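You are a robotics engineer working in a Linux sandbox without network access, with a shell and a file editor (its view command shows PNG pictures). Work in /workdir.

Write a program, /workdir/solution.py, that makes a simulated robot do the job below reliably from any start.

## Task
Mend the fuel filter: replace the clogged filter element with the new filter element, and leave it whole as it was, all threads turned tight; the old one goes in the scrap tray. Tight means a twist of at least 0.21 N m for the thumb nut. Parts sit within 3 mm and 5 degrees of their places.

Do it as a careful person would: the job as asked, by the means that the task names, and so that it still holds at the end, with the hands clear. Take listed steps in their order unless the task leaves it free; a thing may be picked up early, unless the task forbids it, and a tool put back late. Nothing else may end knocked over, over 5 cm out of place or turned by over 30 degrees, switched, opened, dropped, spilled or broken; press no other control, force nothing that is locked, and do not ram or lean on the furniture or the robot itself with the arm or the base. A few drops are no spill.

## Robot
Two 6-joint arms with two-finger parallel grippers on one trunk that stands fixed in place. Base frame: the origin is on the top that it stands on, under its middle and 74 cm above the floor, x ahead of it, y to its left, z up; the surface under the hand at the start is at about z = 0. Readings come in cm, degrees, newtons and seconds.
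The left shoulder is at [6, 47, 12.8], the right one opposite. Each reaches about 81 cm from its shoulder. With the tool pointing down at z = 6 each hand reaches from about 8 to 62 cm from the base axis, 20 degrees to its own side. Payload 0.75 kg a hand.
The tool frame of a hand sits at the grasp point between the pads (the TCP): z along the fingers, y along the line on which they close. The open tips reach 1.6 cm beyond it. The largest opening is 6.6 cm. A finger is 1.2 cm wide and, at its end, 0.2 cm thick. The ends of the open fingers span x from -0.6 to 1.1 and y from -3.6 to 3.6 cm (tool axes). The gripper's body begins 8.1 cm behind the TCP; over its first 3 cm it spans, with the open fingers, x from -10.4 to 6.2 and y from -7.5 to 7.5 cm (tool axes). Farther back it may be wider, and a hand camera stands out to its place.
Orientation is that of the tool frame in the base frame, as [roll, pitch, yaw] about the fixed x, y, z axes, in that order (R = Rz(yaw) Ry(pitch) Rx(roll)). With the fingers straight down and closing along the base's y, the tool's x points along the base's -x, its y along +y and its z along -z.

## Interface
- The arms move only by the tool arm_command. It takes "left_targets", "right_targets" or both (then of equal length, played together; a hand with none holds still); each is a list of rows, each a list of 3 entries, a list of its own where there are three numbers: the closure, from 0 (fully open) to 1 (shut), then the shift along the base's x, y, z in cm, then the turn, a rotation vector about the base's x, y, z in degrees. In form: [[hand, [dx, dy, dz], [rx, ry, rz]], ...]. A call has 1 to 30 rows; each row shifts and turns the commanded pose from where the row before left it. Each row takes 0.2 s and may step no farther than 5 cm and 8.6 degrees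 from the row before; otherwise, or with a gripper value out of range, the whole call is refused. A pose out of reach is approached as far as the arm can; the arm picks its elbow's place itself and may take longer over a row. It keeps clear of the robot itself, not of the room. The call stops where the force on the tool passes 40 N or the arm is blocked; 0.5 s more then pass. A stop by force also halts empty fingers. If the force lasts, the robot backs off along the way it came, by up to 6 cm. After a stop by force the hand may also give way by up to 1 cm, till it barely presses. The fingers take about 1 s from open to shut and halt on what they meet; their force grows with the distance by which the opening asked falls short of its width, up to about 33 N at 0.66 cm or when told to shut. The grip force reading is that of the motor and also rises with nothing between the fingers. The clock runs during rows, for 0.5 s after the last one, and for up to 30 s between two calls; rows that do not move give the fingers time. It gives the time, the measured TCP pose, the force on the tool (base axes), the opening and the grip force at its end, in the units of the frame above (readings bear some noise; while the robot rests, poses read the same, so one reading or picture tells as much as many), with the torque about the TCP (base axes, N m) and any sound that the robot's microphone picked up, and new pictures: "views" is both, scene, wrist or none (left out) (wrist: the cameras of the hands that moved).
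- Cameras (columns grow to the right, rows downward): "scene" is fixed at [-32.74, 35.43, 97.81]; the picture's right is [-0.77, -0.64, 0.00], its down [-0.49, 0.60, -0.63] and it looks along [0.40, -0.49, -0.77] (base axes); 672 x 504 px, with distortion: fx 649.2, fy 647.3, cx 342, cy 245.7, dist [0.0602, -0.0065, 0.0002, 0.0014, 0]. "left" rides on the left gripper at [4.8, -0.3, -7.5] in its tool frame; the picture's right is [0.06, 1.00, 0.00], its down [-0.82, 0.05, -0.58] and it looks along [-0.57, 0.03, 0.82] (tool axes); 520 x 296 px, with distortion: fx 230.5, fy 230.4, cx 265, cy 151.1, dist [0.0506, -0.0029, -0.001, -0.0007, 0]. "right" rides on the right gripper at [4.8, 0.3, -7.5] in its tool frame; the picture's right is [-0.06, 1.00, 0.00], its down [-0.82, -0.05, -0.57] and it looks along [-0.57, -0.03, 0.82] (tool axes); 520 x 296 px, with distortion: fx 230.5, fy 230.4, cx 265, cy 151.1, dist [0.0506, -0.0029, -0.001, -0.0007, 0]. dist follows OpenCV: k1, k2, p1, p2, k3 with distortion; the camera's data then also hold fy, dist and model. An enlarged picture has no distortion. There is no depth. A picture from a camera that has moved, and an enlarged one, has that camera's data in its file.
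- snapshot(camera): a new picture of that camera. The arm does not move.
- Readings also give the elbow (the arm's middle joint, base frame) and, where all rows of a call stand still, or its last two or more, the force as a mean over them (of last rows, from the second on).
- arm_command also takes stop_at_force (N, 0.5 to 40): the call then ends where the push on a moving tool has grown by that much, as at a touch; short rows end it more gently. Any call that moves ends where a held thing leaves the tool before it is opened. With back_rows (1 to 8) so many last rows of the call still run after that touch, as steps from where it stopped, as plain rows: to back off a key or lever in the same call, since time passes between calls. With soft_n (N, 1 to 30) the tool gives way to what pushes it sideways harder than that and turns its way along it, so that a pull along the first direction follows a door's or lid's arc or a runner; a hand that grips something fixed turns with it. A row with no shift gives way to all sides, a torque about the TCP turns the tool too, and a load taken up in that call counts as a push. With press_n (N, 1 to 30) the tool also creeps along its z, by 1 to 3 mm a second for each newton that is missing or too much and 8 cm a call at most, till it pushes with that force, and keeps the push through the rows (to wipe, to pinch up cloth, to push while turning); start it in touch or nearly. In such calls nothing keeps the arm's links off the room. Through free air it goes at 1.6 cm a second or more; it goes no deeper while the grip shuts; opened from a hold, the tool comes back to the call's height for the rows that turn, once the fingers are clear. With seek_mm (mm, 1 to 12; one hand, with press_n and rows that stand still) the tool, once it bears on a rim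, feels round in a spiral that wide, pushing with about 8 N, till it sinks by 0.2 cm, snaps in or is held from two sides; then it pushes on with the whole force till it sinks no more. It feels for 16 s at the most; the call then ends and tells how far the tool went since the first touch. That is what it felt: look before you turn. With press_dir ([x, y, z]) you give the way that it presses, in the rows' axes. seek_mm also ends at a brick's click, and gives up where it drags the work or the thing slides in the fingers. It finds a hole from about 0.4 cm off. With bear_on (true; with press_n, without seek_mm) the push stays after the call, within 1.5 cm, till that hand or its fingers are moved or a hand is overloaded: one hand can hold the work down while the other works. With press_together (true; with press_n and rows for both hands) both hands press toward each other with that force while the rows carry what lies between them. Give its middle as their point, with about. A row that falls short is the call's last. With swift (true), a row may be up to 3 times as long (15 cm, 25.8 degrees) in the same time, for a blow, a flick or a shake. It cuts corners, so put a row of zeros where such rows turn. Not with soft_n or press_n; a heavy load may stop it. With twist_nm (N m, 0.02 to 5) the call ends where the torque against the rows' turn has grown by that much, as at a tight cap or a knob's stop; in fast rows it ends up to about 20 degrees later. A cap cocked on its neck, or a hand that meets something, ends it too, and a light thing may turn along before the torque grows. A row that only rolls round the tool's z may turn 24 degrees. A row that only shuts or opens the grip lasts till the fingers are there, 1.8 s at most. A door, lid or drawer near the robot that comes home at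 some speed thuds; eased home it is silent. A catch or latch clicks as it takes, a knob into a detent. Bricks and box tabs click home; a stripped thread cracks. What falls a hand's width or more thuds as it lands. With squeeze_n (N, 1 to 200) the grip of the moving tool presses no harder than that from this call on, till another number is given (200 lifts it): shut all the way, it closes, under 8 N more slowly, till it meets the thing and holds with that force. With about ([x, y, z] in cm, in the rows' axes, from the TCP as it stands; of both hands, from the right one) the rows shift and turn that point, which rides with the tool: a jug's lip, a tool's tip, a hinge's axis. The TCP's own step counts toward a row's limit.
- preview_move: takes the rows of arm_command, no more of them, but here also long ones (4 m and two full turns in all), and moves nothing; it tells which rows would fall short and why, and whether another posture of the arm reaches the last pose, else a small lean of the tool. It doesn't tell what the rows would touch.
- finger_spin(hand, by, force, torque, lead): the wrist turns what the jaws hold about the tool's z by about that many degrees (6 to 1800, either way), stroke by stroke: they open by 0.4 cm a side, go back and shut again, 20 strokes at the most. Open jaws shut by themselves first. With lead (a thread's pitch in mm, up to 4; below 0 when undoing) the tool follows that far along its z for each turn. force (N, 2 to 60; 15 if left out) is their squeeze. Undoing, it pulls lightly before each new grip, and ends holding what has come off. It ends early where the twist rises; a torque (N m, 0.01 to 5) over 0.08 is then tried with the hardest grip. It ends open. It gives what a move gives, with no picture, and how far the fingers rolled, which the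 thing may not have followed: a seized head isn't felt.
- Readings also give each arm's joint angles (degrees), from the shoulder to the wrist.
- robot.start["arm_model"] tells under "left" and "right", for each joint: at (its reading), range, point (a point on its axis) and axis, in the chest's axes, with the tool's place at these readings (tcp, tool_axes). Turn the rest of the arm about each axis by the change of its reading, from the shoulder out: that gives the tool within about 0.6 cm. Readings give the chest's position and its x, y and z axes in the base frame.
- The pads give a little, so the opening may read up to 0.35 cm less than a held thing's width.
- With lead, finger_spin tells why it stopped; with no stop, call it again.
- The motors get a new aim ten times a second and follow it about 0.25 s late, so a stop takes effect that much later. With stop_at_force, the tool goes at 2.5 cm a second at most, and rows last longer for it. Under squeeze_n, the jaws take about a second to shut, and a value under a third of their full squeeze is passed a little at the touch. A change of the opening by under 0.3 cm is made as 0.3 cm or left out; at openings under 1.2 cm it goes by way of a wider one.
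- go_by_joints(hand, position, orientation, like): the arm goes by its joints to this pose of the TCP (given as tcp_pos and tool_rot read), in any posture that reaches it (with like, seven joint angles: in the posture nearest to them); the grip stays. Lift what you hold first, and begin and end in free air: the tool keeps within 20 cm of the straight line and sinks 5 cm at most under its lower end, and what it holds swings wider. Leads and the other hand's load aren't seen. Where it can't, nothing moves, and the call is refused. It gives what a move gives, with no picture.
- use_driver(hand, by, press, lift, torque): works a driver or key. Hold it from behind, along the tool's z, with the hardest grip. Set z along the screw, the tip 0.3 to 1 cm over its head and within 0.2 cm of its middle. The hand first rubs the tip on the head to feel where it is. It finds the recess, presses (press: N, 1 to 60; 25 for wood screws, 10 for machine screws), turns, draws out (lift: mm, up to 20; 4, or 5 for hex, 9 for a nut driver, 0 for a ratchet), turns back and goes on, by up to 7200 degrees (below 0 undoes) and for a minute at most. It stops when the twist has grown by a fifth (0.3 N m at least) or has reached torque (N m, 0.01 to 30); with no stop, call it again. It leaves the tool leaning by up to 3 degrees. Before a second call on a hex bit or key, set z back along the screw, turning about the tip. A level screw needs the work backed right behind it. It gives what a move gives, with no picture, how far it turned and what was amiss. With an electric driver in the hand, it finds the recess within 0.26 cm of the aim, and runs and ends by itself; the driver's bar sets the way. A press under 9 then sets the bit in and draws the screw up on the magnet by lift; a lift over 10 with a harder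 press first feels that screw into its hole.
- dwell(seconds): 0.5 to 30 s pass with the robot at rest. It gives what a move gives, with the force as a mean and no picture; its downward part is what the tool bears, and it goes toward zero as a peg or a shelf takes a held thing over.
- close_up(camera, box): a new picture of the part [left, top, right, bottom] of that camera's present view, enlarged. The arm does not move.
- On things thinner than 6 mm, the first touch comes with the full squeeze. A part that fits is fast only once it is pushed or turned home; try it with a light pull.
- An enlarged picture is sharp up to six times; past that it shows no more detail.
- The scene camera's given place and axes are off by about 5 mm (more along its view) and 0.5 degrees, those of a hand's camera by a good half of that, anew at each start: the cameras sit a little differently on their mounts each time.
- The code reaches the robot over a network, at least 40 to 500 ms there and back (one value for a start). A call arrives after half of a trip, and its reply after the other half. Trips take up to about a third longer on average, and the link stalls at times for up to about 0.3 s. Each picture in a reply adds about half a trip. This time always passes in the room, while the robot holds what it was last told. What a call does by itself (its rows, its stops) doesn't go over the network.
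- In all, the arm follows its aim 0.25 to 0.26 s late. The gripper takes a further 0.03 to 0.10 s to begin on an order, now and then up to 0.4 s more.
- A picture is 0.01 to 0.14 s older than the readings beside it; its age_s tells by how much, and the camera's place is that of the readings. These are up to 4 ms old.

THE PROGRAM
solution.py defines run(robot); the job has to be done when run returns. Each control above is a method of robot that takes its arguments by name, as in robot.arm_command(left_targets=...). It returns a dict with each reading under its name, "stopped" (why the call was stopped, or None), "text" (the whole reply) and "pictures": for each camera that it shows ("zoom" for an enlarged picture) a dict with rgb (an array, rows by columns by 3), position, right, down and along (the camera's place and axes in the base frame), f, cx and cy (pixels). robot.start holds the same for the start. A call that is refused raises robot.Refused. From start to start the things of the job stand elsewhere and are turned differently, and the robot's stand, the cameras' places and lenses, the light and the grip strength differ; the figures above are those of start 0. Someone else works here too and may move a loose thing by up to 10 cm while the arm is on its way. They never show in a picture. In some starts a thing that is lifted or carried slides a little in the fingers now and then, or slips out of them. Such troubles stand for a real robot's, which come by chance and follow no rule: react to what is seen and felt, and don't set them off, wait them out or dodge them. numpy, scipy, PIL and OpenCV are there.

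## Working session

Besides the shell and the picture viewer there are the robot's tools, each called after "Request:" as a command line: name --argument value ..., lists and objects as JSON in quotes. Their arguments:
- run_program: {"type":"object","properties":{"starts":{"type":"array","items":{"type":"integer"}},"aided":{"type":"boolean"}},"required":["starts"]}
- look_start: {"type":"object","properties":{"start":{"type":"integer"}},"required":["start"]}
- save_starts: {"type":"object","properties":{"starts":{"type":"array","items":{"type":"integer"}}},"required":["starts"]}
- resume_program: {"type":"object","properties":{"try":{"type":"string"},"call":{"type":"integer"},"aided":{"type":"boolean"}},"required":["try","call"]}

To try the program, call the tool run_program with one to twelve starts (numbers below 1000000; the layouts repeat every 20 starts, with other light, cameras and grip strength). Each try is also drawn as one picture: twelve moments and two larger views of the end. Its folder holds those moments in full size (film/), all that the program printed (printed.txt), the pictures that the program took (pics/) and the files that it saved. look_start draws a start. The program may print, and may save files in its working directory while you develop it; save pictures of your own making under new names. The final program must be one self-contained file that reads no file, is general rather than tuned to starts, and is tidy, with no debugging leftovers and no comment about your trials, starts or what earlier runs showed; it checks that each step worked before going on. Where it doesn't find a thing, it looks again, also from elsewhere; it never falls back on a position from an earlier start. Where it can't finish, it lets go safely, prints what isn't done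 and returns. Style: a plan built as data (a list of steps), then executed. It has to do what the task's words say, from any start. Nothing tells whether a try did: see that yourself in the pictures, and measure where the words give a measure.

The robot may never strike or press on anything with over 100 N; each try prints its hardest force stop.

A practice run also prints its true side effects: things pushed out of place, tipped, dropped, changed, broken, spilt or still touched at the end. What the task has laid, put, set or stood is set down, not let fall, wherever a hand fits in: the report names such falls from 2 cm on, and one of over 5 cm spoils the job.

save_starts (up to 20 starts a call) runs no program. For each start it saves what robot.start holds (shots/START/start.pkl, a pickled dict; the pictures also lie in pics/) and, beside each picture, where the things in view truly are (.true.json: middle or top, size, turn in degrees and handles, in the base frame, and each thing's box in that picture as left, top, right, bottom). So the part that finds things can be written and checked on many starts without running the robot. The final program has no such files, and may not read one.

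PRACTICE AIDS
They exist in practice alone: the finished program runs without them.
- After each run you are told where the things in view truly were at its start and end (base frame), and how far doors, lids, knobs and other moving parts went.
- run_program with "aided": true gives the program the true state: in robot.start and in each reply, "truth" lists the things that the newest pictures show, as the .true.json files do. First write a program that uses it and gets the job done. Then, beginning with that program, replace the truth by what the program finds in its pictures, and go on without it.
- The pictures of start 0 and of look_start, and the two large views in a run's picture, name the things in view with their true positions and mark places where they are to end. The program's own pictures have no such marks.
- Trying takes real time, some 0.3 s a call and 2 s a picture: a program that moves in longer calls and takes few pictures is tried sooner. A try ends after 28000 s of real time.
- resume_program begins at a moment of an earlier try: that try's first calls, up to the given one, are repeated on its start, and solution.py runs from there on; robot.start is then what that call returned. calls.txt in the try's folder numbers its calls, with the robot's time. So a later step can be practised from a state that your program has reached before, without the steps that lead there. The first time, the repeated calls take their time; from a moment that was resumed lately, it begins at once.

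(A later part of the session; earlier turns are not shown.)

```bash
cd /workdir && cat src/50_bench.py src/60_hand.py
```

```text
# ---------------------------------------------------------------- the things of the job

ON_FILTER, ON_TABLE, IN_TRAY, IN_HAND, LOST = range(5)
STUD_TOP = 13.9
TRAY_FLOOR = 0.4
CRUISE = 10.0  # nothing passes over the table lower than this
PINCH = 1.2  # where the pads bear, along the tool's z


class Part:
    """A loose part. Its pose is that of its foot, which rests at the height seat when on the filter."""

    def __init__(self, name, shape, pieces, seat, pinch, width, state):
        self.name, self.shape, self.pieces = name, shape, pieces
        self.seat, self.pinch, self.width = seat, pinch, width
        self.state, self.pose = state, None

    def hold(self, tilt):
        """Its pose in the tool frame of a hand that takes it, standing, with this tilt."""
        return inv(hand_pose((0, 0, self.pinch), 0, tilt) @ shift(z=-PINCH))

    def bulk(self, margin=0.0):
        return drum(self.shape.radius + margin, -margin, self.shape.height + margin)


class Bench:
    """What is known of the table and of the things on it."""

    def __init__(self):
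        self.table, self.filter, self.tray = Table(), None, None
        self.parts = {"nut": Part("thumb nut", NUT, NUT_PIECES, 12.6, 1.05, 3.1, ON_FILTER),
                      "cover": Part("cover", COVER, COVER_PIECES, 6.8, 4.75, 3.1, ON_FILTER),
                      "old": Part("clogged element", OLD_ELEMENT, OLD_PIECES, 1.8, 6.9, 5.3, ON_FILTER),
                      "new": Part("new element", NEW_ELEMENT, NEW_PIECES, 1.8, 6.9, 5.3, LOST)}
        self.fixtures = [(0.0, 0.0, 4.5, 18.0)]

    def fitted(self, but=None):
        """The filter as it stands: its shapes, each at its height."""
        return [(PLATE, 0), (BOWL, 0)] + [(part.shape, part.seat) for part in self.parts.values()
                                          if part.state == ON_FILTER and part is not but]

    def obstacles(self):
        """Upright cylinders round all that is known: x, y, radius, height."""
        rows = list(self.fixtures)
        if self.filter is not None:
            rows += [(*self.filter[:2, 3], *size) for size in ((7.5, 4.5), (3.9, 10.9), (1.7, 14.4))]
        if self.tray is not None:
            rows += [(*apply(self.tray, (x, y, 0))[:2], 5.2, 3.5) for x in (-3.7, 3.7) for y in (-3.2, 3.2)]
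        for part in self.parts.values():
            if part.state in (ON_TABLE, IN_TRAY):
                points = apply(part.pose, part.bulk())
                middle = points.mean(0)[:2]
                rows.append((*middle, norm(points[:, :2] - middle, axis=1).max(), points[:, 2].max()))
        return np.array(rows)

    def rise(self, points, but=None, margin=1.5):
        """How far the points must rise to clear all that is known, except what stands at the pose but."""
        rows = self.obstacles()
        if but is not None:
            rows = rows[norm(rows[:, :2] - but[:2, 3], axis=1) > 2]
        near = norm(points[:, None, :2] - rows[:, :2], axis=2) < rows[:, 2] + margin
        return max(0.0, (np.where(near, rows[:, 3] + margin, 0) - points[:, 2:]).max())

    def risk(self, points):
        """How deep the points may be in unknown things, taken to slope up from the bare table's border."""
        return max(0.0, (1.5 * (2 - self.table.room(points)) - points[:, 2]).max())

    def free_spots(self):
        """Places to set a part down at: on bare table and near the filter, the best first."""
        points = self.table.grid[::3, ::3].reshape(-1, 3)
        rows = self.obstacles()
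        room = np.minimum(self.table.room(points),
                          (norm(points[:, None, :2] - rows[:, :2], axis=2) - rows[:, 2] - 1).min(1))
        cost = norm(points - self.filter[:3, 3], axis=1) - 4 * np.minimum(room, 7.5)
        return [shift(*points[k]) for k in np.argsort(cost) if room[k] > 4.5]


# ---------------------------------------------------------------- hands

TOUCH = 5.0  # N
PIVOT = Calibration.PIVOT


class Hand:
    """An arm with its camera, and what it holds."""

    def __init__(self, link, side, bench):
        self.bench, self.arm = bench, Arm(link, side)
        self.camera = Camera(link, self.arm)
        self.filter = None  # the filter's pose as this hand has measured it
        self.part, self.hold = None, None
        bench.fixtures.append((*self.arm.shoulder[:2], 6.0, 14.0))

    # ---- moving

    def check(self, through):
        """Raise if the hand has lost what it held, or was stopped."""
        part = self.part
        if part and self.arm.value("width") < part.width - 1:
            part.state, part.pose, self.part = LOST, self.arm.pose() @ self.hold, None
            raise Trouble(f"the {part.name} slipped out of the fingers")
        if not through:
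            raise Trouble(f"the {self.arm.side} arm was stopped")

    def move(self, goal, pace=1.0):
        self.check(self.arm.follow(straight([self.arm.pose(), goal], pace)))

    def settle(self, goal, within=0.05):
        """Creep to a goal close by, in free air."""
        for _ in range(5):
            error = change(goal, self.arm.pose())
            if norm(error[:2]) < within and abs(error[2]) < 3 * within and norm(error[3:]) < 8 * within:
                return
            self.move(goal, 0.5)
            self.arm.learn()

    def rise(self, pose):
        """How far the hand and its load must rise from a pose to pass over everything."""
        points = apply(pose, np.vstack([HAND, apply(self.hold, self.part.bulk())]) if self.part else HAND)
        return max(self.bench.rise(points), CRUISE - points[:, 2].min())

    def travel(self, goal):
        """Go to a goal by way of a safe height."""
        start = self.arm.pose()
        swing = abs(wrap(self.arm.facing(start[:3, 3]) - yaw_of(start)) - wrap(self.arm.facing(goal[:3, 3]) - yaw_of(goal)))
        count = int(max(apart(start, goal) / 2.2, swing / 7)) + 1
        way = [self.arm.between(start, goal, k / count) for k in range(count + 1)]
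        heights = maximum_filter1d([pose[2, 3] + self.rise(pose) for pose in way], 3)
        way = [shift(z=height - pose[2, 3]) @ pose for height, pose in zip(heights, way)]
        self.check(self.arm.follow(straight([start, way[0]], 1.2) + straight(way, 2.6) +
                                   straight([way[-1], goal], 1.2) + [goal]))
        if norm(change(goal, self.arm.pose()) / (1, 1, 1, 2, 2, 2)) > 1.2:
            self.check(self.arm.trim())
            self.move(goal)

    def park(self):
        goal = hand_pose((*(self.arm.shoulder[:2] + (22, 0)), 32), 0)
        if apart(self.arm.pose(), goal) > 6:
            self.travel(goal)

    def lower(self, goal, beyond=0.0, step=0.4):
        """Go down in small steps to goal and on by beyond, until the tool bears on something.

        Returns the height over the goal at which it does, or None.
        """
        height, pushes = self.arm.pose()[2, 3] - goal[2, 3] + beyond, []
        for left in np.linspace(height, 0, int(abs(height) / step) + 2)[1:]:
            self.check(self.arm.follow([shift(z=left - beyond) @ goal]))
            pushes.append(self.arm.value("contact_force")[2])
            if pushes[-1] - np.median(pushes[-6:-1] or pushes) > TOUCH:
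                return self.arm.pose()[2, 3] - goal[2, 3]
            self.arm.learn()
        return None

    # ---- choosing poses

    def reaches(self, pose):
        return self.arm.spare(pose) > 2.5 and self.arm.solve(pose) is not None

    def vantage(self, target, back, above, roll=0.0):
        """A pose from which the camera looks down on a point, tilted no more than the reach calls for."""
        for tilt in (0, 10, 20, 30, 40):
            pose = (shift(*target) @ turn(z=self.arm.facing(target)) @ turn(y=-tilt) @ turn(z=-roll) @
                    hand_pose((-back, 0, above), 0))
            pose = shift(z=self.rise(pose)) @ pose
            if self.reaches(pose):
                return pose
        raise Trouble(f"the {self.arm.side} hand cannot look at {np.round(target)}")

    def stance(self, place, hold, rolls=range(-90, 91, 15)):
        """The handiest pose that puts a part, held so, upright at a place; None if there is none."""
        on_filter = apart(place, self.bench.filter) < 2
        lift = shift(z=(STUD_TOP + 2 if on_filter else CRUISE) - place[2, 3])
        options = []
        for roll in rolls:
            pose = shift(*place[:3, 3]) @ turn(z=self.arm.facing(place[:3, 3]) - roll) @ inv(hold)
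            points = apply(pose, HAND)
            if not self.bench.rise(points, but=place, margin=1.0):
                options.append((abs(roll) / 30 + (0 if on_filter else self.bench.risk(points)), roll, pose))
        return next((pose for _, _, pose in sorted(options) if self.reaches(pose) and self.reaches(lift @ pose)), None)

    # ---- looking

    def look(self, points=None):
        """A picture, enlarged on the points if any are given, without what the hand holds."""
        view = self.camera.look() if points is None else self.camera.look_at(points)
        if self.part:
            view.blank(apply(self.arm.pose() @ self.hold, self.part.bulk(0.3)))
        return view

    def calibrate(self):
        """Measure the arm's errors and the filter's place, by looking at the filter from several sides."""
        guess, model = self.bench.filter, self.bench.fitted()
        self.arm.grip(OPEN_WIDTH)
        self.travel(self.vantage(apply(guess, (0, 0, PIVOT)), 9, 17))
        view = self.look()
        tries = [fit(view, model, guess @ turn(z=yaw), (2, 2, 1, 5, 5, 8), PIVOT, search=5, reach=0.8)
                 for yaw in range(-90, 90, 12)]
        found = max(tries, key=lambda found: found.support * found.count)
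        if found.support < 0.45:
            raise Trouble("the filter is not where it seemed to be")
        calibration = Calibration(self.arm, shift(*guess[:3, 3]) @ turn(z=yaw_of(found.pose)))
        calibration.add_filter(view, found)
        for back, above, roll in ((7, 14, 0), (3, 10, 70), (3, 10, -70), (0, 8, 0)):
            self.travel(self.vantage(apply(calibration.filter, (0, 0, PIVOT)), back, above, roll))
            view = self.look(around(calibration.filter, 6.5, 0, 15))
            found = fit(view, model, calibration.filter, (0.8, 0.8, 0.8, 3, 3, 4), PIVOT, search=1.5, reach=0.5)
            if found.support < 0.45:
                raise Trouble("the filter could not be measured")
            calibration.add_filter(view, found)
            if not roll:
                view = self.camera.look_at(around(self.arm.pose(), 4.5, 0, 1.6), fingers=True)
                found = fit(view, [(finger_edges(self.arm.value("width")), 0)], self.arm.pose(),
                            (0.3, 0.3, 0.3, 0.4, 0.4, 0.4), search=0.5, reach=0.3)
                if found.support > 0.4:
                    calibration.add_fingers(view, found)
        self.filter = self.bench.filter = calibration.filter

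    def measure(self, part, doubt):
        """Correct the place of a part that rests within doubt cm of where it is thought to be. True if it does."""
        view = self.look(apply(part.pose, part.bulk(doubt + 0.7)))
        found = fit(view, [(part.shape, 0)], part.pose, (doubt, doubt, 0.2, 1.5, 1.5, 0.1), part.pinch, search=doubt)
        if found.support > 0.5:
            moved = (found.pose - part.pose) @ (0, 0, part.pinch, 1)
            part.pose = shift(*moved[:2]) @ part.pose
        return found.support > 0.5

    def measure_hold(self):
        """Look how the part sits in the fingers."""
        part, tool = self.part, self.arm.pose()
        view = self.camera.look_at(apply(tool @ self.hold, part.bulk(0.8)))
        found = fit(view, [(part.shape, 0)], tool @ self.hold, (0.3, 0.1, 0.3, 1.5, 4, 0.1), part.pinch, search=0.8)
        if found.support > 0.4:
            self.hold = inv(tool) @ found.pose

    def seated(self, part):
        """Look whether a part sits on the filter as it should."""
        self.travel(self.vantage(apply(self.filter, (0, 0, PIVOT)), 5, 11))
        view, rest = self.look(around(self.filter, 6, 0, 15)), self.bench.fitted(but=part)
        whole = fit(view, rest, self.filter, (0.3, 0.3, 0.2, 0.4, 0.4, 1), PIVOT, search=0.5,
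                    others=[(part.shape, self.filter @ shift(z=part.seat))]).pose
        seat = whole @ shift(z=part.seat)
        found = fit(view, [(part.shape, 0)], seat, (0.1, 0.1, 0.6, 2, 2, 0.1), part.shape.height,
                    others=[(shape, whole @ shift(z=z)) for shape, z in rest])
        error = inv(seat @ shift(z=part.shape.height)) @ found.pose @ shift(z=part.shape.height)
        return found.support > 0.35 and norm(error[:3, 3]) < 0.3 and lean(error) < 5

    # ---- taking and putting

    def approach(self, part, hold, rolls=range(-90, 91, 15)):
        """Bring the open fingers round a part."""
        self.arm.grip(OPEN_WIDTH)
        if part.state == ON_FILTER:
            part.pose = self.filter @ shift(z=part.seat)
        grip = self.stance(part.pose, hold, rolls)
        if grip is None:
            raise Trouble(f"the {self.arm.side} hand cannot get at the {part.name}")
        offset = shift(*-part.pose[:3, 3]) @ grip

        def aim(doubt):
            if part.state != ON_FILTER and not self.measure(part, doubt):
                part.state = LOST
                raise Trouble(f"the {part.name} is not where it was")
            return shift(*part.pose[:3, 3]) @ offset

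        top = part.shape.height - part.pinch + 2.0
        self.travel(shift(z=max(top + 1, self.rise(grip))) @ grip)
        self.check(self.arm.trim())
        grip = aim(2.5)
        self.move(shift(z=top) @ grip)
        self.settle(shift(z=top) @ grip, 0.1)
        grip = aim(0.8)
        if self.lower(grip) is not None:
            raise Trouble(f"the fingers met something on their way to the {part.name}")
        self.settle(aim(0.6))

    def close_on(self, part, hold):
        if abs(self.arm.grip(0) - part.width) > 0.35:
            self.arm.grip(OPEN_WIDTH)
            raise Trouble(f"the fingers did not close on the {part.name} as they should")
        self.part, self.hold, part.state = part, hold, IN_HAND

    def take(self, part, hold):
        """Take a part and lift it clear."""
        clear = STUD_TOP + 2 if part.state == ON_FILTER else 3.0
        self.approach(part, hold)
        grip = self.arm.pose()
        self.close_on(part, hold)
        self.move(shift(z=clear - part.pose[2, 3]) @ grip, 0.5)

    def offer(self, place, entry, rolls=range(-90, 91, 15)):
        """Bring the held part to the height entry over a place. Returns the pose that puts it there."""
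        goal = self.stance(place, self.hold, rolls)
        if goal is None:
            raise Trouble(f"the {self.arm.side} hand cannot bring the {self.part.name} to its place")
        target, hover = goal @ self.hold, shift(z=entry - place[2, 3])
        self.travel(shift(z=1.2) @ hover @ goal)
        self.check(self.arm.trim())
        self.measure_hold()
        goal = target @ inv(self.hold)
        self.settle(hover @ goal)
        return goal

    def insert(self, goal, entry, depth):
        """Lower the held part along the stud until it bears within depth of the goal; try aside where it catches."""
        hover = shift(z=entry - (goal @ self.hold)[2, 3])
        for aside in [(0, 0)] + [size * heading(angle)[:2] for size in (0.17, 0.32) for angle in range(0, 360, 72)]:
            self.settle(hover @ shift(*aside) @ goal)
            height = self.lower(shift(*aside) @ goal, beyond=1.5)
            if height is not None and height < depth:
                return height
            self.move(shift(z=0.5) @ hover @ goal, 0.5)
        raise Trouble(f"the {self.part.name} does not go onto the stud")

    def set_down(self, place, state):
        """Stand the held part at a place."""
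        goal = self.offer(place, place[2, 3] + (4.5 if state == IN_TRAY else 2.0))
        height = self.lower(goal, beyond=1.5)
        if height is None or height > 0.7:
            raise Trouble(f"the {self.part.name} did not come to stand where it should")
        self.let_go(state, shift(*(self.arm.pose() @ self.hold)[:2, 3], place[2, 3]))

    def let_go(self, state, pose):
        """Open the fingers and draw them back from the part."""
        part, self.part = self.part, None
        part.state, part.pose = state, pose
        self.arm.relax()
        self.arm.grip(OPEN_WIDTH)
        self.move(shift(z=part.shape.height - part.pinch + 2.5) @ self.arm.pose(), 0.6)
```

```bash
cd /workdir && cat src/65_nut.py src/70_job.py; cat dev/dbg.py dev/stopat.py dev/lg.sh
```

```text
# ---------------------------------------------------------------- the thread

PITCH = 0.125
STROKE = 145.0  # the wrist rolls this far to either side
TIGHT = 0.33  # N m, with a margin over the 0.21 asked
MOST_STROKES = 16


class Thread:
    """The thumb nut on its stud, and the hand that turns it."""

    def __init__(self, hand, nut):
        self.hand, self.arm, self.nut = hand, hand.arm, nut
        self.hold = nut.hold(0)
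        self.length = 0.0  # how far the nut was turned to get it off

    def twist(self):
        """The torque against turning home."""
        return self.arm.value("moment")[2]

    def grip_pose(self, turns):
        """The pose that grips the nut when it is this many degrees off its seat, the wrist as it is."""
        place = self.hand.filter[:3, 3] + (0, 0, self.nut.seat + PITCH * max(turns, 0) / 360)
        return shift(*place) @ turn(z=yaw_of(self.arm.pose())) @ inv(self.hold)

    def regrip(self, roll, turns):
        """Open, wind the wrist back to roll, centre the hand and shut."""
        self.arm.grip(self.nut.width + 1.8)
        self.hand.check(self.arm.roll(roll - self.arm.rolled()))
        self.hand.settle(self.grip_pose(turns), 0.1)
        if abs(self.arm.grip(0) - self.nut.width) > 0.35:
            raise Trouble("the fingers did not close on the thumb nut as they should")

    def comes_off(self):
        """Pull lightly at the nut. If the thread holds it, the hand goes back."""
        aim, height = self.arm.aim, self.arm.pose()[2, 3]
        self.hand.check(self.arm.play([shift(z=z) @ aim for z in (0.4, 0.8, 1.2, 1.3, 1.3)]))
        if self.arm.pose()[2, 3] - height > 0.55 and self.arm.value("width") > self.nut.width - 0.35:
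            return True
        self.hand.check(self.arm.play([aim] * 2))
        return False

    def undo(self):
        """Unscrew the nut and lift it off."""
        self.hand.approach(self.nut, self.hold, rolls=[0])
        for stroke in range(MOST_STROKES):
            self.regrip(STROKE, self.length)
            first = 30 if stroke == 0 else 0
            self.hand.check((not first or self.arm.roll(-first, 5)) and self.arm.roll(first - 2 * STROKE))
            self.length += 2 * STROKE
            if self.length > 1200 and self.comes_off():
                self.hand.close_on(self.nut, self.hold)
                self.hand.move(shift(z=2) @ self.arm.pose(), 0.5)
                return
        raise Trouble("the thumb nut does not come off")

    def start(self):
        """Set the held nut on the stud and turn it until the thread has taken it."""
        hand, entry = self.hand, STUD_TOP + 0.5
        goal = hand.offer(hand.filter @ shift(z=STUD_TOP - 0.5), entry, rolls=[-STROKE])
        for _ in range(3):
            hand.insert(goal, entry, 0.3)
            hand.check(self.arm.roll(2 * STROKE, 12, twist_nm=0.2))
            if not self.comes_off():
                self.nut.state, hand.part = ON_FILTER, None
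                return
            hand.travel(shift(z=2.5) @ goal)
        raise Trouble("the thread does not take the thumb nut")

    def do_up(self):
        """Run the nut down, at first in whole strokes, then in short steps until it is tight."""
        left, free = self.length - 2 * STROKE, []
        while left > 2 * STROKE + 450:
            self.regrip(-STROKE, left)
            left -= 2 * STROKE
            self.hand.check(self.arm.roll(2 * STROKE, twist_nm=0.15))
        for _ in range(MOST_STROKES):
            self.regrip(-STROKE, left)
            left, twist = left - 2 * STROKE, 0.0
            while self.arm.rolled() < STROKE or (twist > 0.1 and self.arm.rolled() < STROKE + 20):
                self.hand.check(self.arm.roll(2 if twist > 0.1 else 8, 4.1, rest=2))
                twist = self.twist() - np.median(free or [self.twist()])
                if twist > TIGHT:
                    return
                if twist < 0.1:
                    free.append(self.twist())
        raise Trouble("the thumb nut does not get tight")


# ---------------------------------------------------------------- the job

UPRIGHT = [np.eye(4)]
TURNED = [turn(z=yaw) for yaw in range(0, 180, 15)]


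class Job:
    """The steps of the job. Each may be run again after a Trouble, and goes on from how things stand."""

    def __init__(self, robot):
        link = Link(robot)
        self.bench, self.scene = Bench(), Camera(link)
        self.hands = [Hand(link, side, self.bench) for side in ("left", "right")]
        self.main, self.thread = None, None

    def use(self, hand):
        """Get the other hand out of this one's way."""
        for other in self.hands:
            if other is not hand:
                other.park()
        return hand

    def nearest(self, pose):
        return min(self.hands, key=lambda hand: norm(pose[:2, 3] - hand.arm.shoulder[:2]))

    def outlooks(self, near=None):
        """Pictures of the table from ever more places."""
        if near is not None:
            hand = self.use(self.nearest(near))
            hand.travel(hand.vantage((*near[:2, 3], 0), 10, 25))
            yield hand.look()
        for hand in self.hands:
            hand.park()
        yield self.scene.look()
        for hand in self.hands:
            for angle in (80, 50, 110, 20):
                way = heading(-angle * np.sign(hand.arm.shoulder[1]))
                self.use(hand).travel(hand_pose(hand.arm.shoulder * (1, 1, 0) + 24 * way + (0, 0, 30), bearing(way)))
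                yield hand.look()

    def find_filter(self):
        for view in self.outlooks():
            found = matches(view, FILTER_PIECES, TURNED[::2])
            if found and found[0].score > 0.45:
                self.bench.filter = found[0].pose
                self.main = self.use(self.nearest(self.bench.filter))
                self.main.calibrate()
                self.thread = Thread(self.main, self.bench.parts["nut"])
                if view.pose is self.scene.stand:
                    seen, true = (apply(pose, (0, 0, 7)) - view.eye for pose in (found[0].pose, self.bench.filter))
                    self.scene.stand = shift(*view.eye) @ swing(seen, true) @ shift(*-view.eye) @ view.pose
                    view.pose = self.scene.stand
                    self.bench.table.add(view)
                return
        raise Trouble("the filter was not found")

    def map_table(self):
        hand, middle = self.main, self.bench.filter[:3, 3]
        for back, roll in ((6, 90), (6, -90), (24, 0)):
            hand.travel(hand.vantage(middle, back, 27, roll))
            self.bench.table.add(hand.look())

    def find_tray(self):
        for view in self.outlooks(self.bench.tray):
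            found = matches(view, TRAY_PIECES, TURNED)
            if found and found[0].score > 0.62:
                self.bench.tray = found[0].pose
                return
        raise Trouble("the scrap tray was not found")

    def find(self, key):
        """Look for a part until a hand has seen it from close by."""
        part = self.bench.parts[key]
        for view in self.outlooks(part.pose):
            for match in matches(view, part.pieces, UPRIGHT)[:2]:
                if match.score > 0.5 and self.bench.table.room(match.pose[:3, 3]) > -9:
                    hand, part.pose = self.use(self.nearest(match.pose)), match.pose
                    hand.travel(hand.vantage(part.pose[:3, 3], 7, 22))
                    if hand.measure(part, 3.0):
                        part.state = ON_TABLE
                        return
        raise Trouble(f"the {part.name} was not found")

    def fetch(self, key, place_for):
        """Get a part into the hand that can best bring it to place_for(hand). Returns that hand."""
        part = self.bench.parts[key]
        if part.state == IN_HAND:
            return next(hand for hand in self.hands if hand.part is part)
        if part.state == LOST:
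            self.find(key)
        if part.state == ON_FILTER:
            part.pose = self.bench.filter @ shift(z=part.seat)
        options = [(tilt + 5 * (hand.filter is None), index, tilt)
                   for index, hand in enumerate(self.hands) for tilt in (0, 10, 20, 30)]
        for _, index, tilt in sorted(options):
            hand, hold = self.hands[index], part.hold(tilt)
            if all(hand.stance(place, hold) is not None for place in (part.pose, place_for(hand))):
                if self.use(hand).filter is None:
                    hand.calibrate()
                hand.take(part, hold)
                return hand
        raise Trouble(f"no hand can move the {part.name}")

    def unscrew(self):
        self.thread.undo()

    def set_aside(self, key):
        part = self.bench.parts[key]
        spot = next((spot for spot in self.bench.free_spots()
                     if 20 < norm(spot[:2, 3] - self.main.arm.shoulder[:2]) < 50
                     and self.main.stance(spot, part.hold(0), range(-45, 46, 15)) is not None), None)
        if spot is None:
            raise Trouble(f"there is no room for the {part.name}")
        self.fetch(key, lambda hand: spot).set_down(spot, ON_TABLE)

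    def scrap(self, key):
        def place_for(hand):
            way = unit((hand.arm.shoulder - self.bench.tray[:3, 3])[:2])
            return shift(*(self.bench.tray[:2, 3] + way), TRAY_FLOOR)

        hand = self.fetch(key, place_for)
        hand.set_down(place_for(hand), IN_TRAY)

    def mount(self, key):
        part = self.bench.parts[key]
        hand = self.fetch(key, lambda hand: self.bench.filter @ shift(z=part.seat))
        seat, entry = hand.filter @ shift(z=part.seat), STUD_TOP + 0.8
        hand.insert(hand.offer(seat, entry), entry, 0.55)
        hand.let_go(ON_FILTER, seat)
        if not hand.seated(part):
            raise Trouble(f"the {part.name} does not sit as it should")

    def start_nut(self):
        self.fetch("nut", lambda hand: self.bench.filter @ shift(z=STUD_TOP))
        self.thread.start()

    def tighten(self):
        self.thread.do_up()
        self.main.arm.grip(OPEN_WIDTH)
        if not self.main.seated(self.bench.parts["nut"]):
            raise Trouble("the thumb nut is not down on the cover")

    def withdraw(self):
        for hand in self.hands:
            hand.park()


Step = namedtuple("Step", "title action parts", defaults=[()])

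PLAN = [
    Step("find and measure the filter", Job.find_filter),
    Step("look for free room on the table", Job.map_table),
    Step("find the scrap tray", Job.find_tray),
    Step("find the new element", Job.find, ["new"]),
    Step("unscrew the thumb nut", Job.unscrew),
    Step("set the thumb nut aside", Job.set_aside, ["nut"]),
    Step("set the cover aside", Job.set_aside, ["cover"]),
    Step("put the clogged element in the scrap tray", Job.scrap, ["old"]),
    Step("put the new element in", Job.mount, ["new"]),
    Step("put the cover on", Job.mount, ["cover"]),
    Step("start the thumb nut on its thread", Job.start_nut),
    Step("turn the thumb nut tight", Job.tighten),
    Step("take the hands away", Job.withdraw),
]
ATTEMPTS = 3


def carry_out(job, step):
    for _ in range(ATTEMPTS):
        try:
            step.action(job, *step.parts)
            return True
        except Trouble as trouble:
            print(f"{step.title}: {trouble}")
    return False


def run(robot):
    job = Job(robot)
    for index, step in enumerate(PLAN):
        if not carry_out(job, step):
            print("Not done:", "; ".join(step.title for step in PLAN[index:]))
            return
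    print("Done: the filter is whole and tight with the new element, and the old one is in the scrap tray.")
import time as _time, pickle as _pickle, os as _os
_LOG=open('log.txt','a'); np.set_printoptions(precision=2,suppress=True,linewidth=220)
_L={}
_print=print
def log(*a): _print(f"[{_L['link'].reply['clock']:.0f}s #{_L.get('n',0)}]" if 'link' in _L else '',*[round(float(x),2) if isinstance(x,(float,np.floating)) else x for x in a],file=_LOG,flush=True)
_call=Link.call
def _c(self,name,**k):
    _L['link']=self; _L['n']=_L.get('n',0)+1
    r=_call(self,name,**k)
    if r.get('stopped'): log('STOPPED',name,r['stopped'])
    for key in r:
        if 'sound' in key or 'heard' in key: log('SOUND',key,r[key])
    if name not in('arm_command','close_up','snapshot','dwell'): log(name,k,[l for l in r['text'].split('\n') if not l.startswith(('left','right','chest','clock'))])
    if name in('close_up','snapshot'): _L['pic']=_L['n']
    return r
Link.call=_c
_fit=fit
def fit(view,model,pose,freedom,pivot=0.0,search=0.0,reach=0.4,others=()):
    f=_fit(view,model,pose,freedom,pivot,search,reach,others)
    _os.makedirs('fits',exist_ok=True); _L['k']=_L.get('k',0)+1; name=f"fits/{_L.get('pic',0):03d}_{_L['k']:03d}"
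    im=np.ascontiguousarray(view.rgb[...,::-1]); rows=outline(view,model,f.pose,others)
    if len(rows):
        px,n=in_picture(view,rows,f.pose); off,cl=nearest_edges(view,px,n,rows[:,9],2.0); ok=view.shows(px)
        for p,o,c in zip(px[ok],off[ok],cl[ok]): cv2.circle(im,(int(round(p[0])),int(round(p[1]))),1,(0,255,0) if c>.15 and abs(o)<1.3 else (0,0,255),-1)
    cv2.putText(im,f'{f.support:.2f} {f.count}',(80,12),0,.4,(255,0,255)); cv2.imwrite(name+'.jpg',im)
    names={id(v):k for k,v in globals().items() if isinstance(v,(Lathe,Flat))}
    _pickle.dump(dict(pic=_L.get('pic',0),cam=view.pose,K=view.matrix,dist=view.distortion,blind=np.packbits(view.blind>0),model=[(names.get(id(s),'F'),z) for s,z in model],pose=pose,freedom=freedom,pivot=pivot,search=search,reach=reach,
        others=[(names.get(id(s)),p) for s,p in others],out=f.pose,support=f.support,truth=_L['link'].reply.get('truth') if 'link' in _L else None),open(name+'.pkl','wb'))
    return f
def truth(name):
    for t in _L['link'].reply.get('truth',[]):
        if t['name']==name: return t
_NAMES={'thumb nut':'thumb nut','cover':'filter cover','clogged element':'clogged filter element','new element':'new filter element'}
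def _tr(part):
    t=truth(_NAMES[part.name])
    return 'true -' if not t else f"true {t['centre']} tilt {t.get('tilt')}"
def _mid(part,pose): return apply(pose,(0,0,part.shape.height/2))
def _wrap(cls,name,after=None,before=None):
    f=getattr(cls,name)
    def g(self,*a,**k):
        if before: before(self,*a,**k)
        r=f(self,*a,**k)
        if after: after(self,r,*a,**k)
        return r
    setattr(cls,name,g)
_seen={}
def _watch(self,r,name,**k):
    if 'truth' in r and name in('snapshot','close_up'):
        for t in r['truth']:
            c=np.array(t.get('centre',t.get('top'))); o=_seen.get(t['name']); _seen[t['name']]=c
            if o is not None and norm(c-o)>.25 and t['name'] not in [_NAMES[h.part.name] for h in _L['job'].hands if h.part]: log('   TRUTH moved',t['name'],o,'->',c,'tilt',t.get('tilt'))
_wrap(Link,'call',_watch)
def _job(self,r,robot):
    _L['job']=self; _L['link']=self.scene.link
    for t in robot.start.get('truth',[]): _seen[t['name']]=np.array(t.get('centre',t.get('top')))
_wrap(Job,'__init__',_job)
_print=print
def print(*a): log('PRINT',*a); _print(*a)
_co=carry_out
def carry_out(job,step):
    log('=====',step.title)
    try: _pickle.dump(_state(job),open(f"state_{_L.get('n',0)}.pkl",'wb'))
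    except Exception as e: log('no state',e)
    return _co(job,step)
def _state(job):
    b=job.bench; key={id(p):k for k,p in b.parts.items()}
    return dict(bench=dict(filter=b.filter,tray=b.tray),bare=b.table.bare,parts={k:{n:v for n,v in vars(p).items() if n not in('shape','pieces')} for k,p in b.parts.items()},stand=job.scene.stand,
      hands=[dict(filter=h.filter,hold=h.hold,part=key.get(id(h.part)),arm={n:v for n,v in vars(h.arm).items() if n!='link'}) for h in job.hands],main=job.hands.index(job.main) if job.main else None,length=job.thread.length if job.thread else 0)
_fit2=fit
def fit(view,model,pose,freedom,pivot=0.0,search=0.0,reach=0.4,others=()):
    f=_fit2(view,model,pose,freedom,pivot,search,reach,others); _L['fit']=f; _L['d']=change(pose@shift(z=pivot),f.pose@shift(z=pivot)); _L.setdefault('fits',[]).append((round(float(f.support),2),_L['d'].round(2).tolist())); return f
def _fs(): return f"sup {_L['fit'].support:.2f} d {_L['d']}"
_wrap(Calibration,'add_filter',lambda s,r,v,f: log('  cal filter',round(f.support,2),f.count,'state',s.state,'misfit',abs(s.misfit(s.state)[21:]).max()))
_wrap(Calibration,'add_fingers',lambda s,r,v,f: log('  cal fingers',_fs()))
_wrap(Hand,'calibrate',lambda s,r: log(' calibrated',s.arm.side,s.filter[:3,3],yaw_of(s.filter),'true',truth('filter cover')))
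_wrap(Hand,'measure',lambda s,r,p,d: log('  measure',p.name,d,r,_fs(),_mid(p,p.pose),_tr(p)))
_wrap(Hand,'measure_hold',lambda s,r: log('  hold',s.part.name,_fs(),_mid(s.part,s.arm.pose()@s.hold),'tilt',lean(s.arm.pose()@s.hold),_tr(s.part)))
_wrap(Hand,'seated',lambda s,r,p: log('  seated',p.name,r,_L['fits'][-2:],_tr(p)))
_wrap(Hand,'travel',lambda s,r,g: log('  travel',s.arm.side,g[:3,3],'tilt',round(180-lean(g)),'j6',round(s.arm.joints()[5]),'err',change(g,s.arm.pose())))
_wrap(Hand,'settle',lambda s,r,g,w=0: log('  settle',change(g,s.arm.pose()),'F',s.arm.value('contact_force')))
_wrap(Hand,'close_on',lambda s,r,p,h: log(' closed',p.name,s.arm.value('width'),s.arm.value('grip_force')))
_wrap(Hand,'let_go',lambda s,r,st,p: log(' let go',p[:3,3]))
def _lo(s,g,*a,**k): _L['lo']=(g,[])
def _lo2(s,r,g,*a,**k):
    R=np.array(_L.pop('lo')[1]); log('  lower ->',r,'n',len(R),'lat max',norm(R[:,:2],axis=1).max(),'end',R[-1,:3],'Fz',R[:,5].round().astype(int).tolist(),'Fxy',R[-1,3:5],'slack',s.arm.slack)
_wrap(Hand,'lower',_lo2,_lo)
def _fo(s,r,*a,**k):
    if 'lo' in _L: _L['lo'][1].append(np.r_[change(_L['lo'][0],s.pose())[:3],s.value('contact_force')])
_wrap(Arm,'follow',_fo)
def _ro(s,r,angle,*a,**k):
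    if s.closure==1: log('  roll',round(angle),'j6',round(s.joints()[5]),s.pose()[:3,3],'lean',np.degrees(s.pose()[:2,2]),'F',s.value('contact_force'),'Mz',float(s.value('moment')[2]),'w',s.value('width'))
_wrap(Arm,'roll',_ro)
_wrap(Thread,'comes_off',lambda s,r: log('  comes off',r,s.arm.pose()[2,3]))
_wrap(Job,'find_tray',lambda s,r: log(' tray',s.bench.tray[:3,3],yaw_of(s.bench.tray),truth('scrap')))
def _map(s,r):
    cv2.imwrite('table.png',cv2.resize(s.bench.table.bare[::-1,::-1]*255,None,fx=2,fy=2,interpolation=0))
_wrap(Job,'map_table',_map)
_ma=matches
def matches(view,pieces,postures,*a,**k):
    r=_ma(view,pieces,postures,*a,**k); log('  matches',[(round(float(m.score),2),m.pose[:2,3].round(1).tolist()) for m in r[:3]]); return r
_find=Job.find
def _f(self,key):
    p=self.bench.parts[key]
    if p.pose is None: return _find(self,key)
    log('LOST',p.name,p.pose[:3,3]); L=self.scene.link; L.call('dwell',seconds=4)
    h=self.use(self.nearest(p.pose)); h.travel(h.vantage((*p.pose[:2,3],0),10,25)); h.look(); log(_tr(p))
    for h in self.hands: h.park()
    self.scene.look(); log(_tr(p),truth(_NAMES[p.name]))
    raise SystemExit
Job.find=_f
PLAN[3]=Step("find the new element", _f, ["new"])
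_run=run
def run(robot):
    try: _run(robot)
    except SystemExit: pass
#!/bin/bash
# lg.sh RUN [from-pattern] [count]
sed 's/  */ /g;s/\[ /[/g;s/ \]/]/g' runs/$1*/log.txt | awk -v p="$2" 'p==""||f||$0~p{f=1;print}' | head -${3:-60} | cut -c1-${4:-210}
```

```bash
cd /workdir && for n in 40 41 43 44 45 46 47 48 50 51 53 59; do echo "--- $n"; grep -E "PRINT|STOPPED|SOUND|TRUTH moved|LOST" runs/029_start$n/log.txt | sed 's/  */ /g;s/\[ /[/g;s/ \]/]/g' | cut -c1-200 | head -30; done
```

```text
--- 40
[189s #94] STOPPED arm_command stopped in row 5 (right hand): the held thing left the tool; the commanded pose is now the measured one
[189s #94] PRINT unscrew the thumb nut: the thumb nut slipped out of the fingers
[200s #98] TRUTH moved thumb nut [12. -10. 13.5] -> [12. -10. 14.3] tilt 0
[200s #98] PRINT unscrew the thumb nut: the thumb nut is not where it was
[206s #102] PRINT unscrew the thumb nut: the thumb nut is not where it was
[206s #102] PRINT Not done: unscrew the thumb nut; set the thumb nut aside; set the cover aside; put the clogged element in the scrap tray; put the new element in; put the cover on; start the thumb nu
--- 41
[271s #160] TRUTH moved thumb nut [40.9 11.9 3.6] -> [40.8 11.6 0.9] tilt 0
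[320s #193] TRUTH moved filter cover [14.1 16.6 4.9] -> [13.9 16.1 2.9] tilt 0
[349s #214] TRUTH moved clogged filter element [28.6 25.8 9.8] -> [28.8 26.1 4.5] tilt 0
[444s #294] TRUTH moved new filter element [26.8 5.5 20.6] -> [27. 5.1 5.9] tilt 0
[521s #359] TRUTH moved filter cover [27.2 5.2 18.3] -> [27. 4.9 9.7] tilt 0
[729s #493] TRUTH moved thumb nut [27.1 4.9 16.5] -> [27. 5. 13.5] tilt 0
[734s #494] PRINT Done: the filter is whole and tight with the new element, and the old one is in the scrap tray.
--- 43
[237s #142] TRUTH moved thumb nut [24.3 -30.7 3.6] -> [24. -30.7 0.9] tilt 0
[281s #174] TRUTH moved filter cover [15. -26.5 5.8] -> [15. -26.3 2.9] tilt 0
[326s #213] TRUTH moved clogged filter element [29.7 5.2 10.3] -> [29.9 5.4 4.5] tilt 0
[361s #255] TRUTH moved new filter element [27. -15.2 20.1] -> [27.1 -15. 5.9] tilt 0
[410s #303] TRUTH moved filter cover [27.1 -14.9 18.9] -> [27. -15. 9.7] tilt 0
[420s #309] TRUTH moved thumb nut [24. -30.7 0.9] -> [18.1 -34.9 0.9] tilt 0
[420s #309] PRINT start the thumb nut on its thread: the thumb nut is not where it was
[420s #309] LOST thumb nut [24.12 -30.55 0.]
--- 44
[238s #112] STOPPED arm_command stopped in row 5 (left hand): the held thing left the tool; the commanded pose is now the measured one
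[238s #112] PRINT set the thumb nut aside: the thumb nut slipped out of the fingers
[238s #112] LOST thumb nut [13.82 14.48 3.03]
[251s #116] TRUTH moved thumb nut [27. 5. 13.5] -> [14.1 13.9 0.9] tilt 0
--- 45
[249s #128] TRUTH moved thumb nut [21.9 -30.4 4.4] -> [21.4 -30.5 0.9] tilt 0
[302s #161] TRUTH moved filter cover [2.3 -15.5 6.1] -> [2.4 -15.4 2.9] tilt 0
[356s #201] TRUTH moved clogged filter element [20.1 4.5 10.7] -> [20. 4.7 4.5] tilt 0
[406s #249] TRUTH moved new filter element [17. -15.4 20.4] -> [17. -15. 5.9] tilt 0
[631s #445] TRUTH moved filter cover [17.2 -15.1 18.1] -> [17.1 -15. 9.7] tilt 0
[648s #456] TRUTH moved thumb nut [21.4 -30.5 0.9] -> [16.1 -29.1 0.9] tilt 0
[648s #456] PRINT start the thumb nut on its thread: the thumb nut is not where it was
[648s #456] LOST thumb nut [20.92 -30.5 0.]
--- 46
[248s #130] TRUTH moved thumb nut [13. 13.7 3.] -> [13.2 13.1 0.9] tilt 0
[298s #165] TRUTH moved filter cover [13.1 -1.9 6.3] -> [13.3 -1.7 2.9] tilt 0
[329s #188] TRUTH moved clogged filter element [29.4 26.2 10.] -> [29.1 26.4 4.5] tilt 0
[417s #260] TRUTH moved new filter element [26.6 5.4 20.9] -> [27. 5. 5.9] tilt 0
[488s #315] TRUTH moved filter cover [27.1 5.3 18.6] -> [27. 5. 9.7] tilt 0
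[700s #442] TRUTH moved thumb nut [27.1 5.1 16.7] -> [27. 5. 13.5] tilt 0
[705s #443] PRINT Done: the filter is whole and tight with the new element, and the old one is in the scrap tray.
--- 47
[282s #150] TRUTH moved thumb nut [1.2 -22.3 3.7] -> [1.4 -21.9 0.9] tilt 0
[414s #200] PRINT put the clogged element in the scrap tray: the fingers did not close on the clogged element as they should
[458s #224] TRUTH moved filter cover [-3.4 -12.8 6.] -> [-3.1 -12.8 2.9] tilt 0
[519s #273] TRUTH moved clogged filter element [14.7 9.2 10.7] -> [15. 9.6 4.5] tilt 0
[561s #313] TRUTH moved new filter element [12.1 -10.3 20.] -> [12. -10. 5.9] tilt 0
[624s #366] TRUTH moved filter cover [12.1 -10. 18.7] -> [12.1 -10. 9.7] tilt 0
[847s #499] TRUTH moved thumb nut [11.9 -10.5 16.9] -> [12. -10. 13.5] tilt 0
[852s #500] PRINT Done: the filter is whole and tight with the new element, and the old one is in the scrap tray.
--- 48
[265s #129] TRUTH moved thumb nut [-2.5 -17.1 3.9] -> [-2.3 -17.2 0.9] tilt 0
[311s #161] STOPPED arm_command stopped in row 7 (right hand): the held thing left the tool; the commanded pose is now the measured one
[311s #161] PRINT put the clogged element in the scrap tray: the clogged element slipped out of the fingers
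[311s #161] LOST clogged element [11.44 -9.75 4.89]
[318s #163] STOPPED arm_command stopped in row 4 (right hand): the force on the tool passed its limit at 59 N (the readings are from after the stop); the commanded pose is now the measured one
[318s #163] PRINT put the clogged element in the scrap tray: the right arm was stopped
[318s #163] LOST clogged element [11.44 -9.75 4.89]
[324s #165] STOPPED arm_command stopped in row 4 (right hand): the force on the tool passed its limit at 60 N (the readings are from after the stop); the commanded pose is now the measured one
[324s #165] PRINT put the clogged element in the scrap tray: the right arm was stopped
[324s #165] PRINT Not done: put the clogged element in the scrap tray; put the new element in; put the cover on; start the thumb nut on its thread; turn the thumb nut tight; take the hands away
--- 50
[300s #149] TRUTH moved thumb nut [13.7 14.3 3.8] -> [13.8 14.4 0.9] tilt 0
[361s #186] TRUTH moved filter cover [40.8 12.4 5.5] -> [40.6 11.6 2.9] tilt 0
[398s #210] TRUTH moved clogged filter element [28.5 26.5 9.7] -> [28.9 26.6 4.5] tilt 0
[519s #297] TRUTH moved new filter element [26.7 4.8 19.8] -> [27. 5. 5.9] tilt 0
[611s #361] TRUTH moved filter cover [26.5 5. 18.4] -> [27. 4.9 9.7] tilt 0
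[869s #504] TRUTH moved thumb nut [26.8 5.1 16.4] -> [27. 5. 13.5] tilt 0
[874s #505] PRINT Done: the filter is whole and tight with the new element, and the old one is in the scrap tray.
--- 51
[286s #141] TRUTH moved thumb nut [12.6 -0.4 4.] -> [12.8 -0.4 0.9] tilt 0
[338s #176] TRUTH moved filter cover [39.7 11.8 5.7] -> [39.9 11.4 2.9] tilt 0
[370s #199] TRUTH moved clogged filter element [28.7 27.3 9.1] -> [28.8 27. 4.5] tilt 0
[470s #280] TRUTH moved new filter element [27. 5. 20.7] -> [27. 5. 5.9] tilt 0
[538s #332] TRUTH moved filter cover [26.9 5.1 18.5] -> [26.9 5. 9.7] tilt 0
[761s #467] TRUTH moved thumb nut [27.3 4.9 15.6] -> [27. 5. 13.5] tilt 0
[766s #468] PRINT Done: the filter is whole and tight with the new element, and the old one is in the scrap tray.
--- 53
[250s #135] TRUTH moved thumb nut [10.8 -25.8 4.] -> [10.7 -26.3 0.9] tilt 0
[298s #165] TRUTH moved filter cover [-4.1 -14.2 5.9] -> [-4.1 -13.8 2.9] tilt 0
[329s #189] TRUTH moved new filter element [21.4 -22.8 4.1] -> [23.8 -17.2 4.1] tilt 0
[329s #189] PRINT put the new element in: the new element is not where it was
[329s #189] LOST new element [21.25 -22.76 0.]
[337s #192] TRUTH moved clogged filter element [15.3 9.7 10.6] -> [15.2 10.2 4.5] tilt 0
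--- 59
[256s #132] TRUTH moved thumb nut [24.6 16.3 3.2] -> [24.6 15.9 0.9] tilt 0
[285s #150] TRUTH moved filter cover [-0.9 16.2 6.1] -> [-0.9 16.1 2.9] tilt 0
[306s #161] PRINT put the clogged element in the scrap tray: the right hand cannot get at the clogged element
[384s #210] TRUTH moved clogged filter element [9.2 -17.9 10.2] -> [9.7 -17.8 4.5] tilt 0
[458s #273] TRUTH moved new filter element [12.6 5.2 20.] -> [13. 5. 5.9] tilt 0
[529s #330] TRUTH moved filter cover [12.9 5.4 18.6] -> [13. 4.9 9.7] tilt 0
[762s #470] TRUTH moved thumb nut [13. 5.3 16.7] -> [13. 5. 13.5] tilt 0
[768s #471] PRINT Done: the filter is whole and tight with the new element, and the old one is in the scrap tray.
```

```bash
cd /workdir && dev/lg.sh 029_start47 "===== set the cover" 62 230
```

```text
[246s #129] ===== set the cover aside
[252s #131] travel right [12.42 -9.77 16.8] tilt 0 j6 -1 err [0.19 -0.09 0.21 -0.04 -0.2 -0.52]
[257s #134] settle [-0.03 0.06 -0.01 0.21 0.14 0.29] F [-0.7 -3.1 -1.]
[265s #142] lower -> None n 8 lat max 0.12 end [-0.01 0.07 0.09] Fz [1, 2, 1, 1, 1, 0, 1, 1] Fxy [0.5 -0.4] slack [0.26 0.55 0.36 0.08 0.17 0.32]
[268s #145] settle [0. -0. -0.01 -0.02 0.04 0.11] F [-0.2 -0.5 -0.3]
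[270s #146] closed cover 3.06 33.5
[279s #148] travel right [-3. -12.5 9.15] tilt 0 j6 -16 err [-0.17 -0.11 0.19 0.24 -0.11 0.5]
[282s #150] TRUTH moved thumb nut [1.2 -22.3 3.7] -> [1.4 -21.9 0.9] tilt 0
[282s #150] hold cover sup 0.80 d [0.06 -0.02 0.15 5.29 3.24 0.03] [-3.34 -12.45 6.35] tilt 6.28 true [-3.4, -12.8, 6.0] tilt 0
[288s #155] settle [0.07 -0.03 -0.03 -0.25 -0.17 -0.17] F [0.8 -2.4 -1.9]
[292s #160] lower -> 0.24 n 5 lat max 0.13 end [0.06 0.04 0.24] Fz [-1, 0, 0, 3, 8] Fxy [1.1 0.] slack [0.26 0.75 0.31 0.07 0.07 0.23]
[297s #163] let go [-2.94 -12.46 0.]
[297s #163] ===== put the clogged element in the scrap tray
[309s #168] travel right [12.35 -10.17 14.24] tilt 20 j6 -15 err [-15.34 -2.37 -1.16 -24.62 -4.62 38.88]
[362s #181] settle [-14.83 -2.75 -0.56 -23.15 -3.12 36.48] F [-0.1 2.9 -0.4]
[369s #188] lower -> None n 7 lat max 14.9 end [-14.23 -2.95 0.23] Fz [0, -1, 0, 1, 1, 1, 1] Fxy [0.5 0.1] slack [1.5 1.5 1.5 0.94 1.5 1.5]
[410s #198] settle [-14.09 -2.8 -0.42 -22.45 -2.63 34.3] F [-0.6 2.2 0.3]
[414s #200] PRINT put the clogged element in the scrap tray: the fingers did not close on the clogged element as they should
[424s #204] travel right [12.35 -10.17 14.24] tilt 20 j6 0 err [0.92 -0.36 -0.78 0.06 1.81 -3.66]
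[434s #211] settle [0.18 0. -0.11 -0.56 0.75 -1.32] F [-0.9 -2. -1.2]
[442s #219] lower -> None n 8 lat max 0.42 end [-0.04 -0. 0.05] Fz [1, 0, 1, 1, 0, 1, -1, 2] Fxy [0. -0.1] slack [0.24 0.7 0.58 0.1 0.46 0.2]
[442s #219] settle [-0.04 -0. 0.05 -0.1 -0.13 0.06] F [0. -0.1 1.8]
[444s #220] closed clogged element 5.17 32.6
[454s #222] travel right [15.08 9.21 14.13] tilt 20 j6 -1 err [-0.26 -0.1 0.18 0.52 0.03 -0.07]
[458s #224] TRUTH moved filter cover [-3.4 -12.8 6.] -> [-3.1 -12.8 2.9] tilt 0
[458s #224] hold clogged element sup 0.79 d [0. -0.11 0.17 1.01 0.07 -0.] [14.88 9.31 10.82] tilt 1.68 true [14.7, 9.2, 10.7] tilt 1
[464s #229] settle [-0.13 0.03 0.13 -0.12 0.09 0.03] F [0.7 0.2 -0.6]
[475s #241] lower -> 0.08 n 12 lat max 0.25 end [-0.07 0.15 0.08] Fz [0, 0, 0, 1, 0, 1, 0, 0, 0, 0, -1, 6] Fxy [-0.5 0.] slack [0.28 0.86 0.17 0.15 0.12 0.25]
[479s #244] let go [15.08 9.81 0.4]
[479s #244] ===== put the new element in
[486s #246] travel right [14.76 -24.37 12.4] tilt 0 j6 -16 err [0.19 0.24 0.68 0.88 -0.33 0.23]
[490s #248] measure new element 2.5 True sup 0.85 d [0.02 0.12 0.07 -0.21 -0.13 -0.] [14.79 -24.24 4.1] true [14.3, -24.4, 4.1] tilt 0
[494s #252] settle [-0.02 0. -0.07 -0.26 0.05 0.5] F [0.5 0.9 -0.4]
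[494s #253] measure new element 0.8 True sup 0.84 d [-0.04 0.08 0.07 -0.02 -0.13 0.] [14.75 -24.16 4.1] true [14.3, -24.4, 4.1] tilt 0
[503s #262] lower -> None n 9 lat max 0.13 end [0.05 -0. -0.06] Fz [1, 1, 0, 1, 2, 1, 0, 1, 1] Fxy [0.6 0.6] slack [0.22 0.69 0.21 0.14 0.05 0.23]
[503s #263] measure new element 0.6 True sup 0.85 d [-0.04 -0.02 0.09 -0.05 -0.14 0.] [14.71 -24.18 4.1] true [14.3, -24.4, 4.1] tilt 0
[508s #268] settle [0.07 0.15 0.02 0.34 0.06 -0.01] F [-0.3 -1.2 -0.4]
[509s #269] closed new element 5.2 32.6
[516s #271] travel right [12.42 -9.77 24.] tilt 0 j6 -1 err [0.14 -0.34 -0.12 -0.2 0.22 0.01]
[519s #273] TRUTH moved clogged filter element [14.7 9.2 10.7] -> [15. 9.6 4.5] tilt 0
[519s #273] hold new element sup 0.88 d [-0.01 -0.03 0.05 0.06 -0.25 0.] [12.55 -10.18 20.04] tilt 0.06 true [12.1, -10.3, 20.0] tilt 0
[523s #276] settle [-0.01 0.03 -0.13 0.04 -0.06 0.08] F [-0.1 0.1 1.1]
[523s #276] settle [-0.01 0.03 -0.13 0.04 -0.06 0.08] F [-0.1 0.1 1.1]
[554s #308] lower -> 0.04 n 32 lat max 0.1 end [-0.08 -0.02 0.04] Fz [-1, 1, 0, 0, 1, 0, 0, 1, 1, 1, 0, 0, 0, 0, 0, 0, 0, 1, 0, 0, 0, 1, 1, 1, 0, 1, 1, 0, 0, 1, 0, 7] Fxy [-2.5 1.2] slack [0.3 0.66 0.35 0.18 0.29 0.37]
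[558s #311] let go [12.42 -9.77 1.8]
[561s #312] travel right [11.57 -14.7 21.] tilt 0 j6 -1 err [-0.02 -0.04 0.11 0.48 -0.01 0.25]
[561s #313] TRUTH moved new filter element [12.1 -10.3 20.] -> [12. -10. 5.9] tilt 0
[561s #313] seated new element True [(0.88, [0.04, 0.07, -0.07, -0.24, 0.14, -0.07]), (0.68, [0.01, -0.12, 0.02, 1.98, 0.18, -0.0])] true [12.0, -10.0, 5.9] tilt 0
[561s #313] ===== put the cover on
[565s #315] travel right [-2.94 -12.46 11.7] tilt 0 j6 -16 err [-0.01 -0.08 -0.21 0.19 -0.13 0.18]
[569s #317] measure cover 2.5 True sup 0.77 d [0. -0.02 0.17 0.49 -0.04 -0.] [-2.93 -12.47 2.9] true [-3.1, -12.8, 2.9] tilt 0
[572s #319] settle [0. -0.06 -0.05 -0.28 -0.14 -0.05] F [-0.3 -0.9 0.2]
[572s #320] measure cover 0.8 True sup 0.77 d [-0.02 -0.01 0.18 0.61 0.38 -0.] [-2.95 -12.49 2.9] true [-3.1, -12.8, 2.9] tilt 0
[580s #328] lower -> None n 8 lat max 0.26 end [0.16 0.02 -0.09] Fz [1, 2, 2, 1, 2, 1, 2, 0] Fxy [-0.8 0.4] slack [0.24 0.64 0.5 0.07 0.08 0.33]
[580s #329] measure cover 0.6 True sup 0.78 d [-0.02 0.02 0.17 0.61 0.28 -0.] [-2.97 -12.47 2.9] true [-3.1, -12.8, 2.9] tilt 0
[584s #334] settle [-0.1 0.08 0.09 0.35 0.06 0.32] F [-0.2 2.1 0.]
[586s #335] closed cover 3.06 33.0
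[592s #337] travel right [12.42 -9.77 21.85] tilt 0 j6 -1 err [0.19 0.07 -0.1 -0.34 0.05 -0.1]
[596s #339] hold cover sup 0.78 d [-0.04 -0.22 0.17 4.76 -1.28 0.01] [12.52 -9.67 18.77] tilt 4.43 true [12.1, -10.0, 18.7] tilt 1
[598s #340] settle [0.02 -0. 0.07 0.26 -0.2 -0.15] F [-0.7 -2.2 -2.5]
[598s #340] settle [0.02 -0. 0.07 0.26 -0.2 -0.15] F [-0.7 -2.2 -2.5]
[618s #361] lower -> 0.07 n 21 lat max 0.15 end [-0.06 0.01 0.07] Fz [-1, -1, 0, -1, -1, 0, 0, -1, -1, -1, 0, 0, -2, 0, 0, 0, -1, 0, 2, 1, 11] Fxy [-1.9 -1.1] slack [0.22 0.7 0.53 0.05 0.25 0.36]
```

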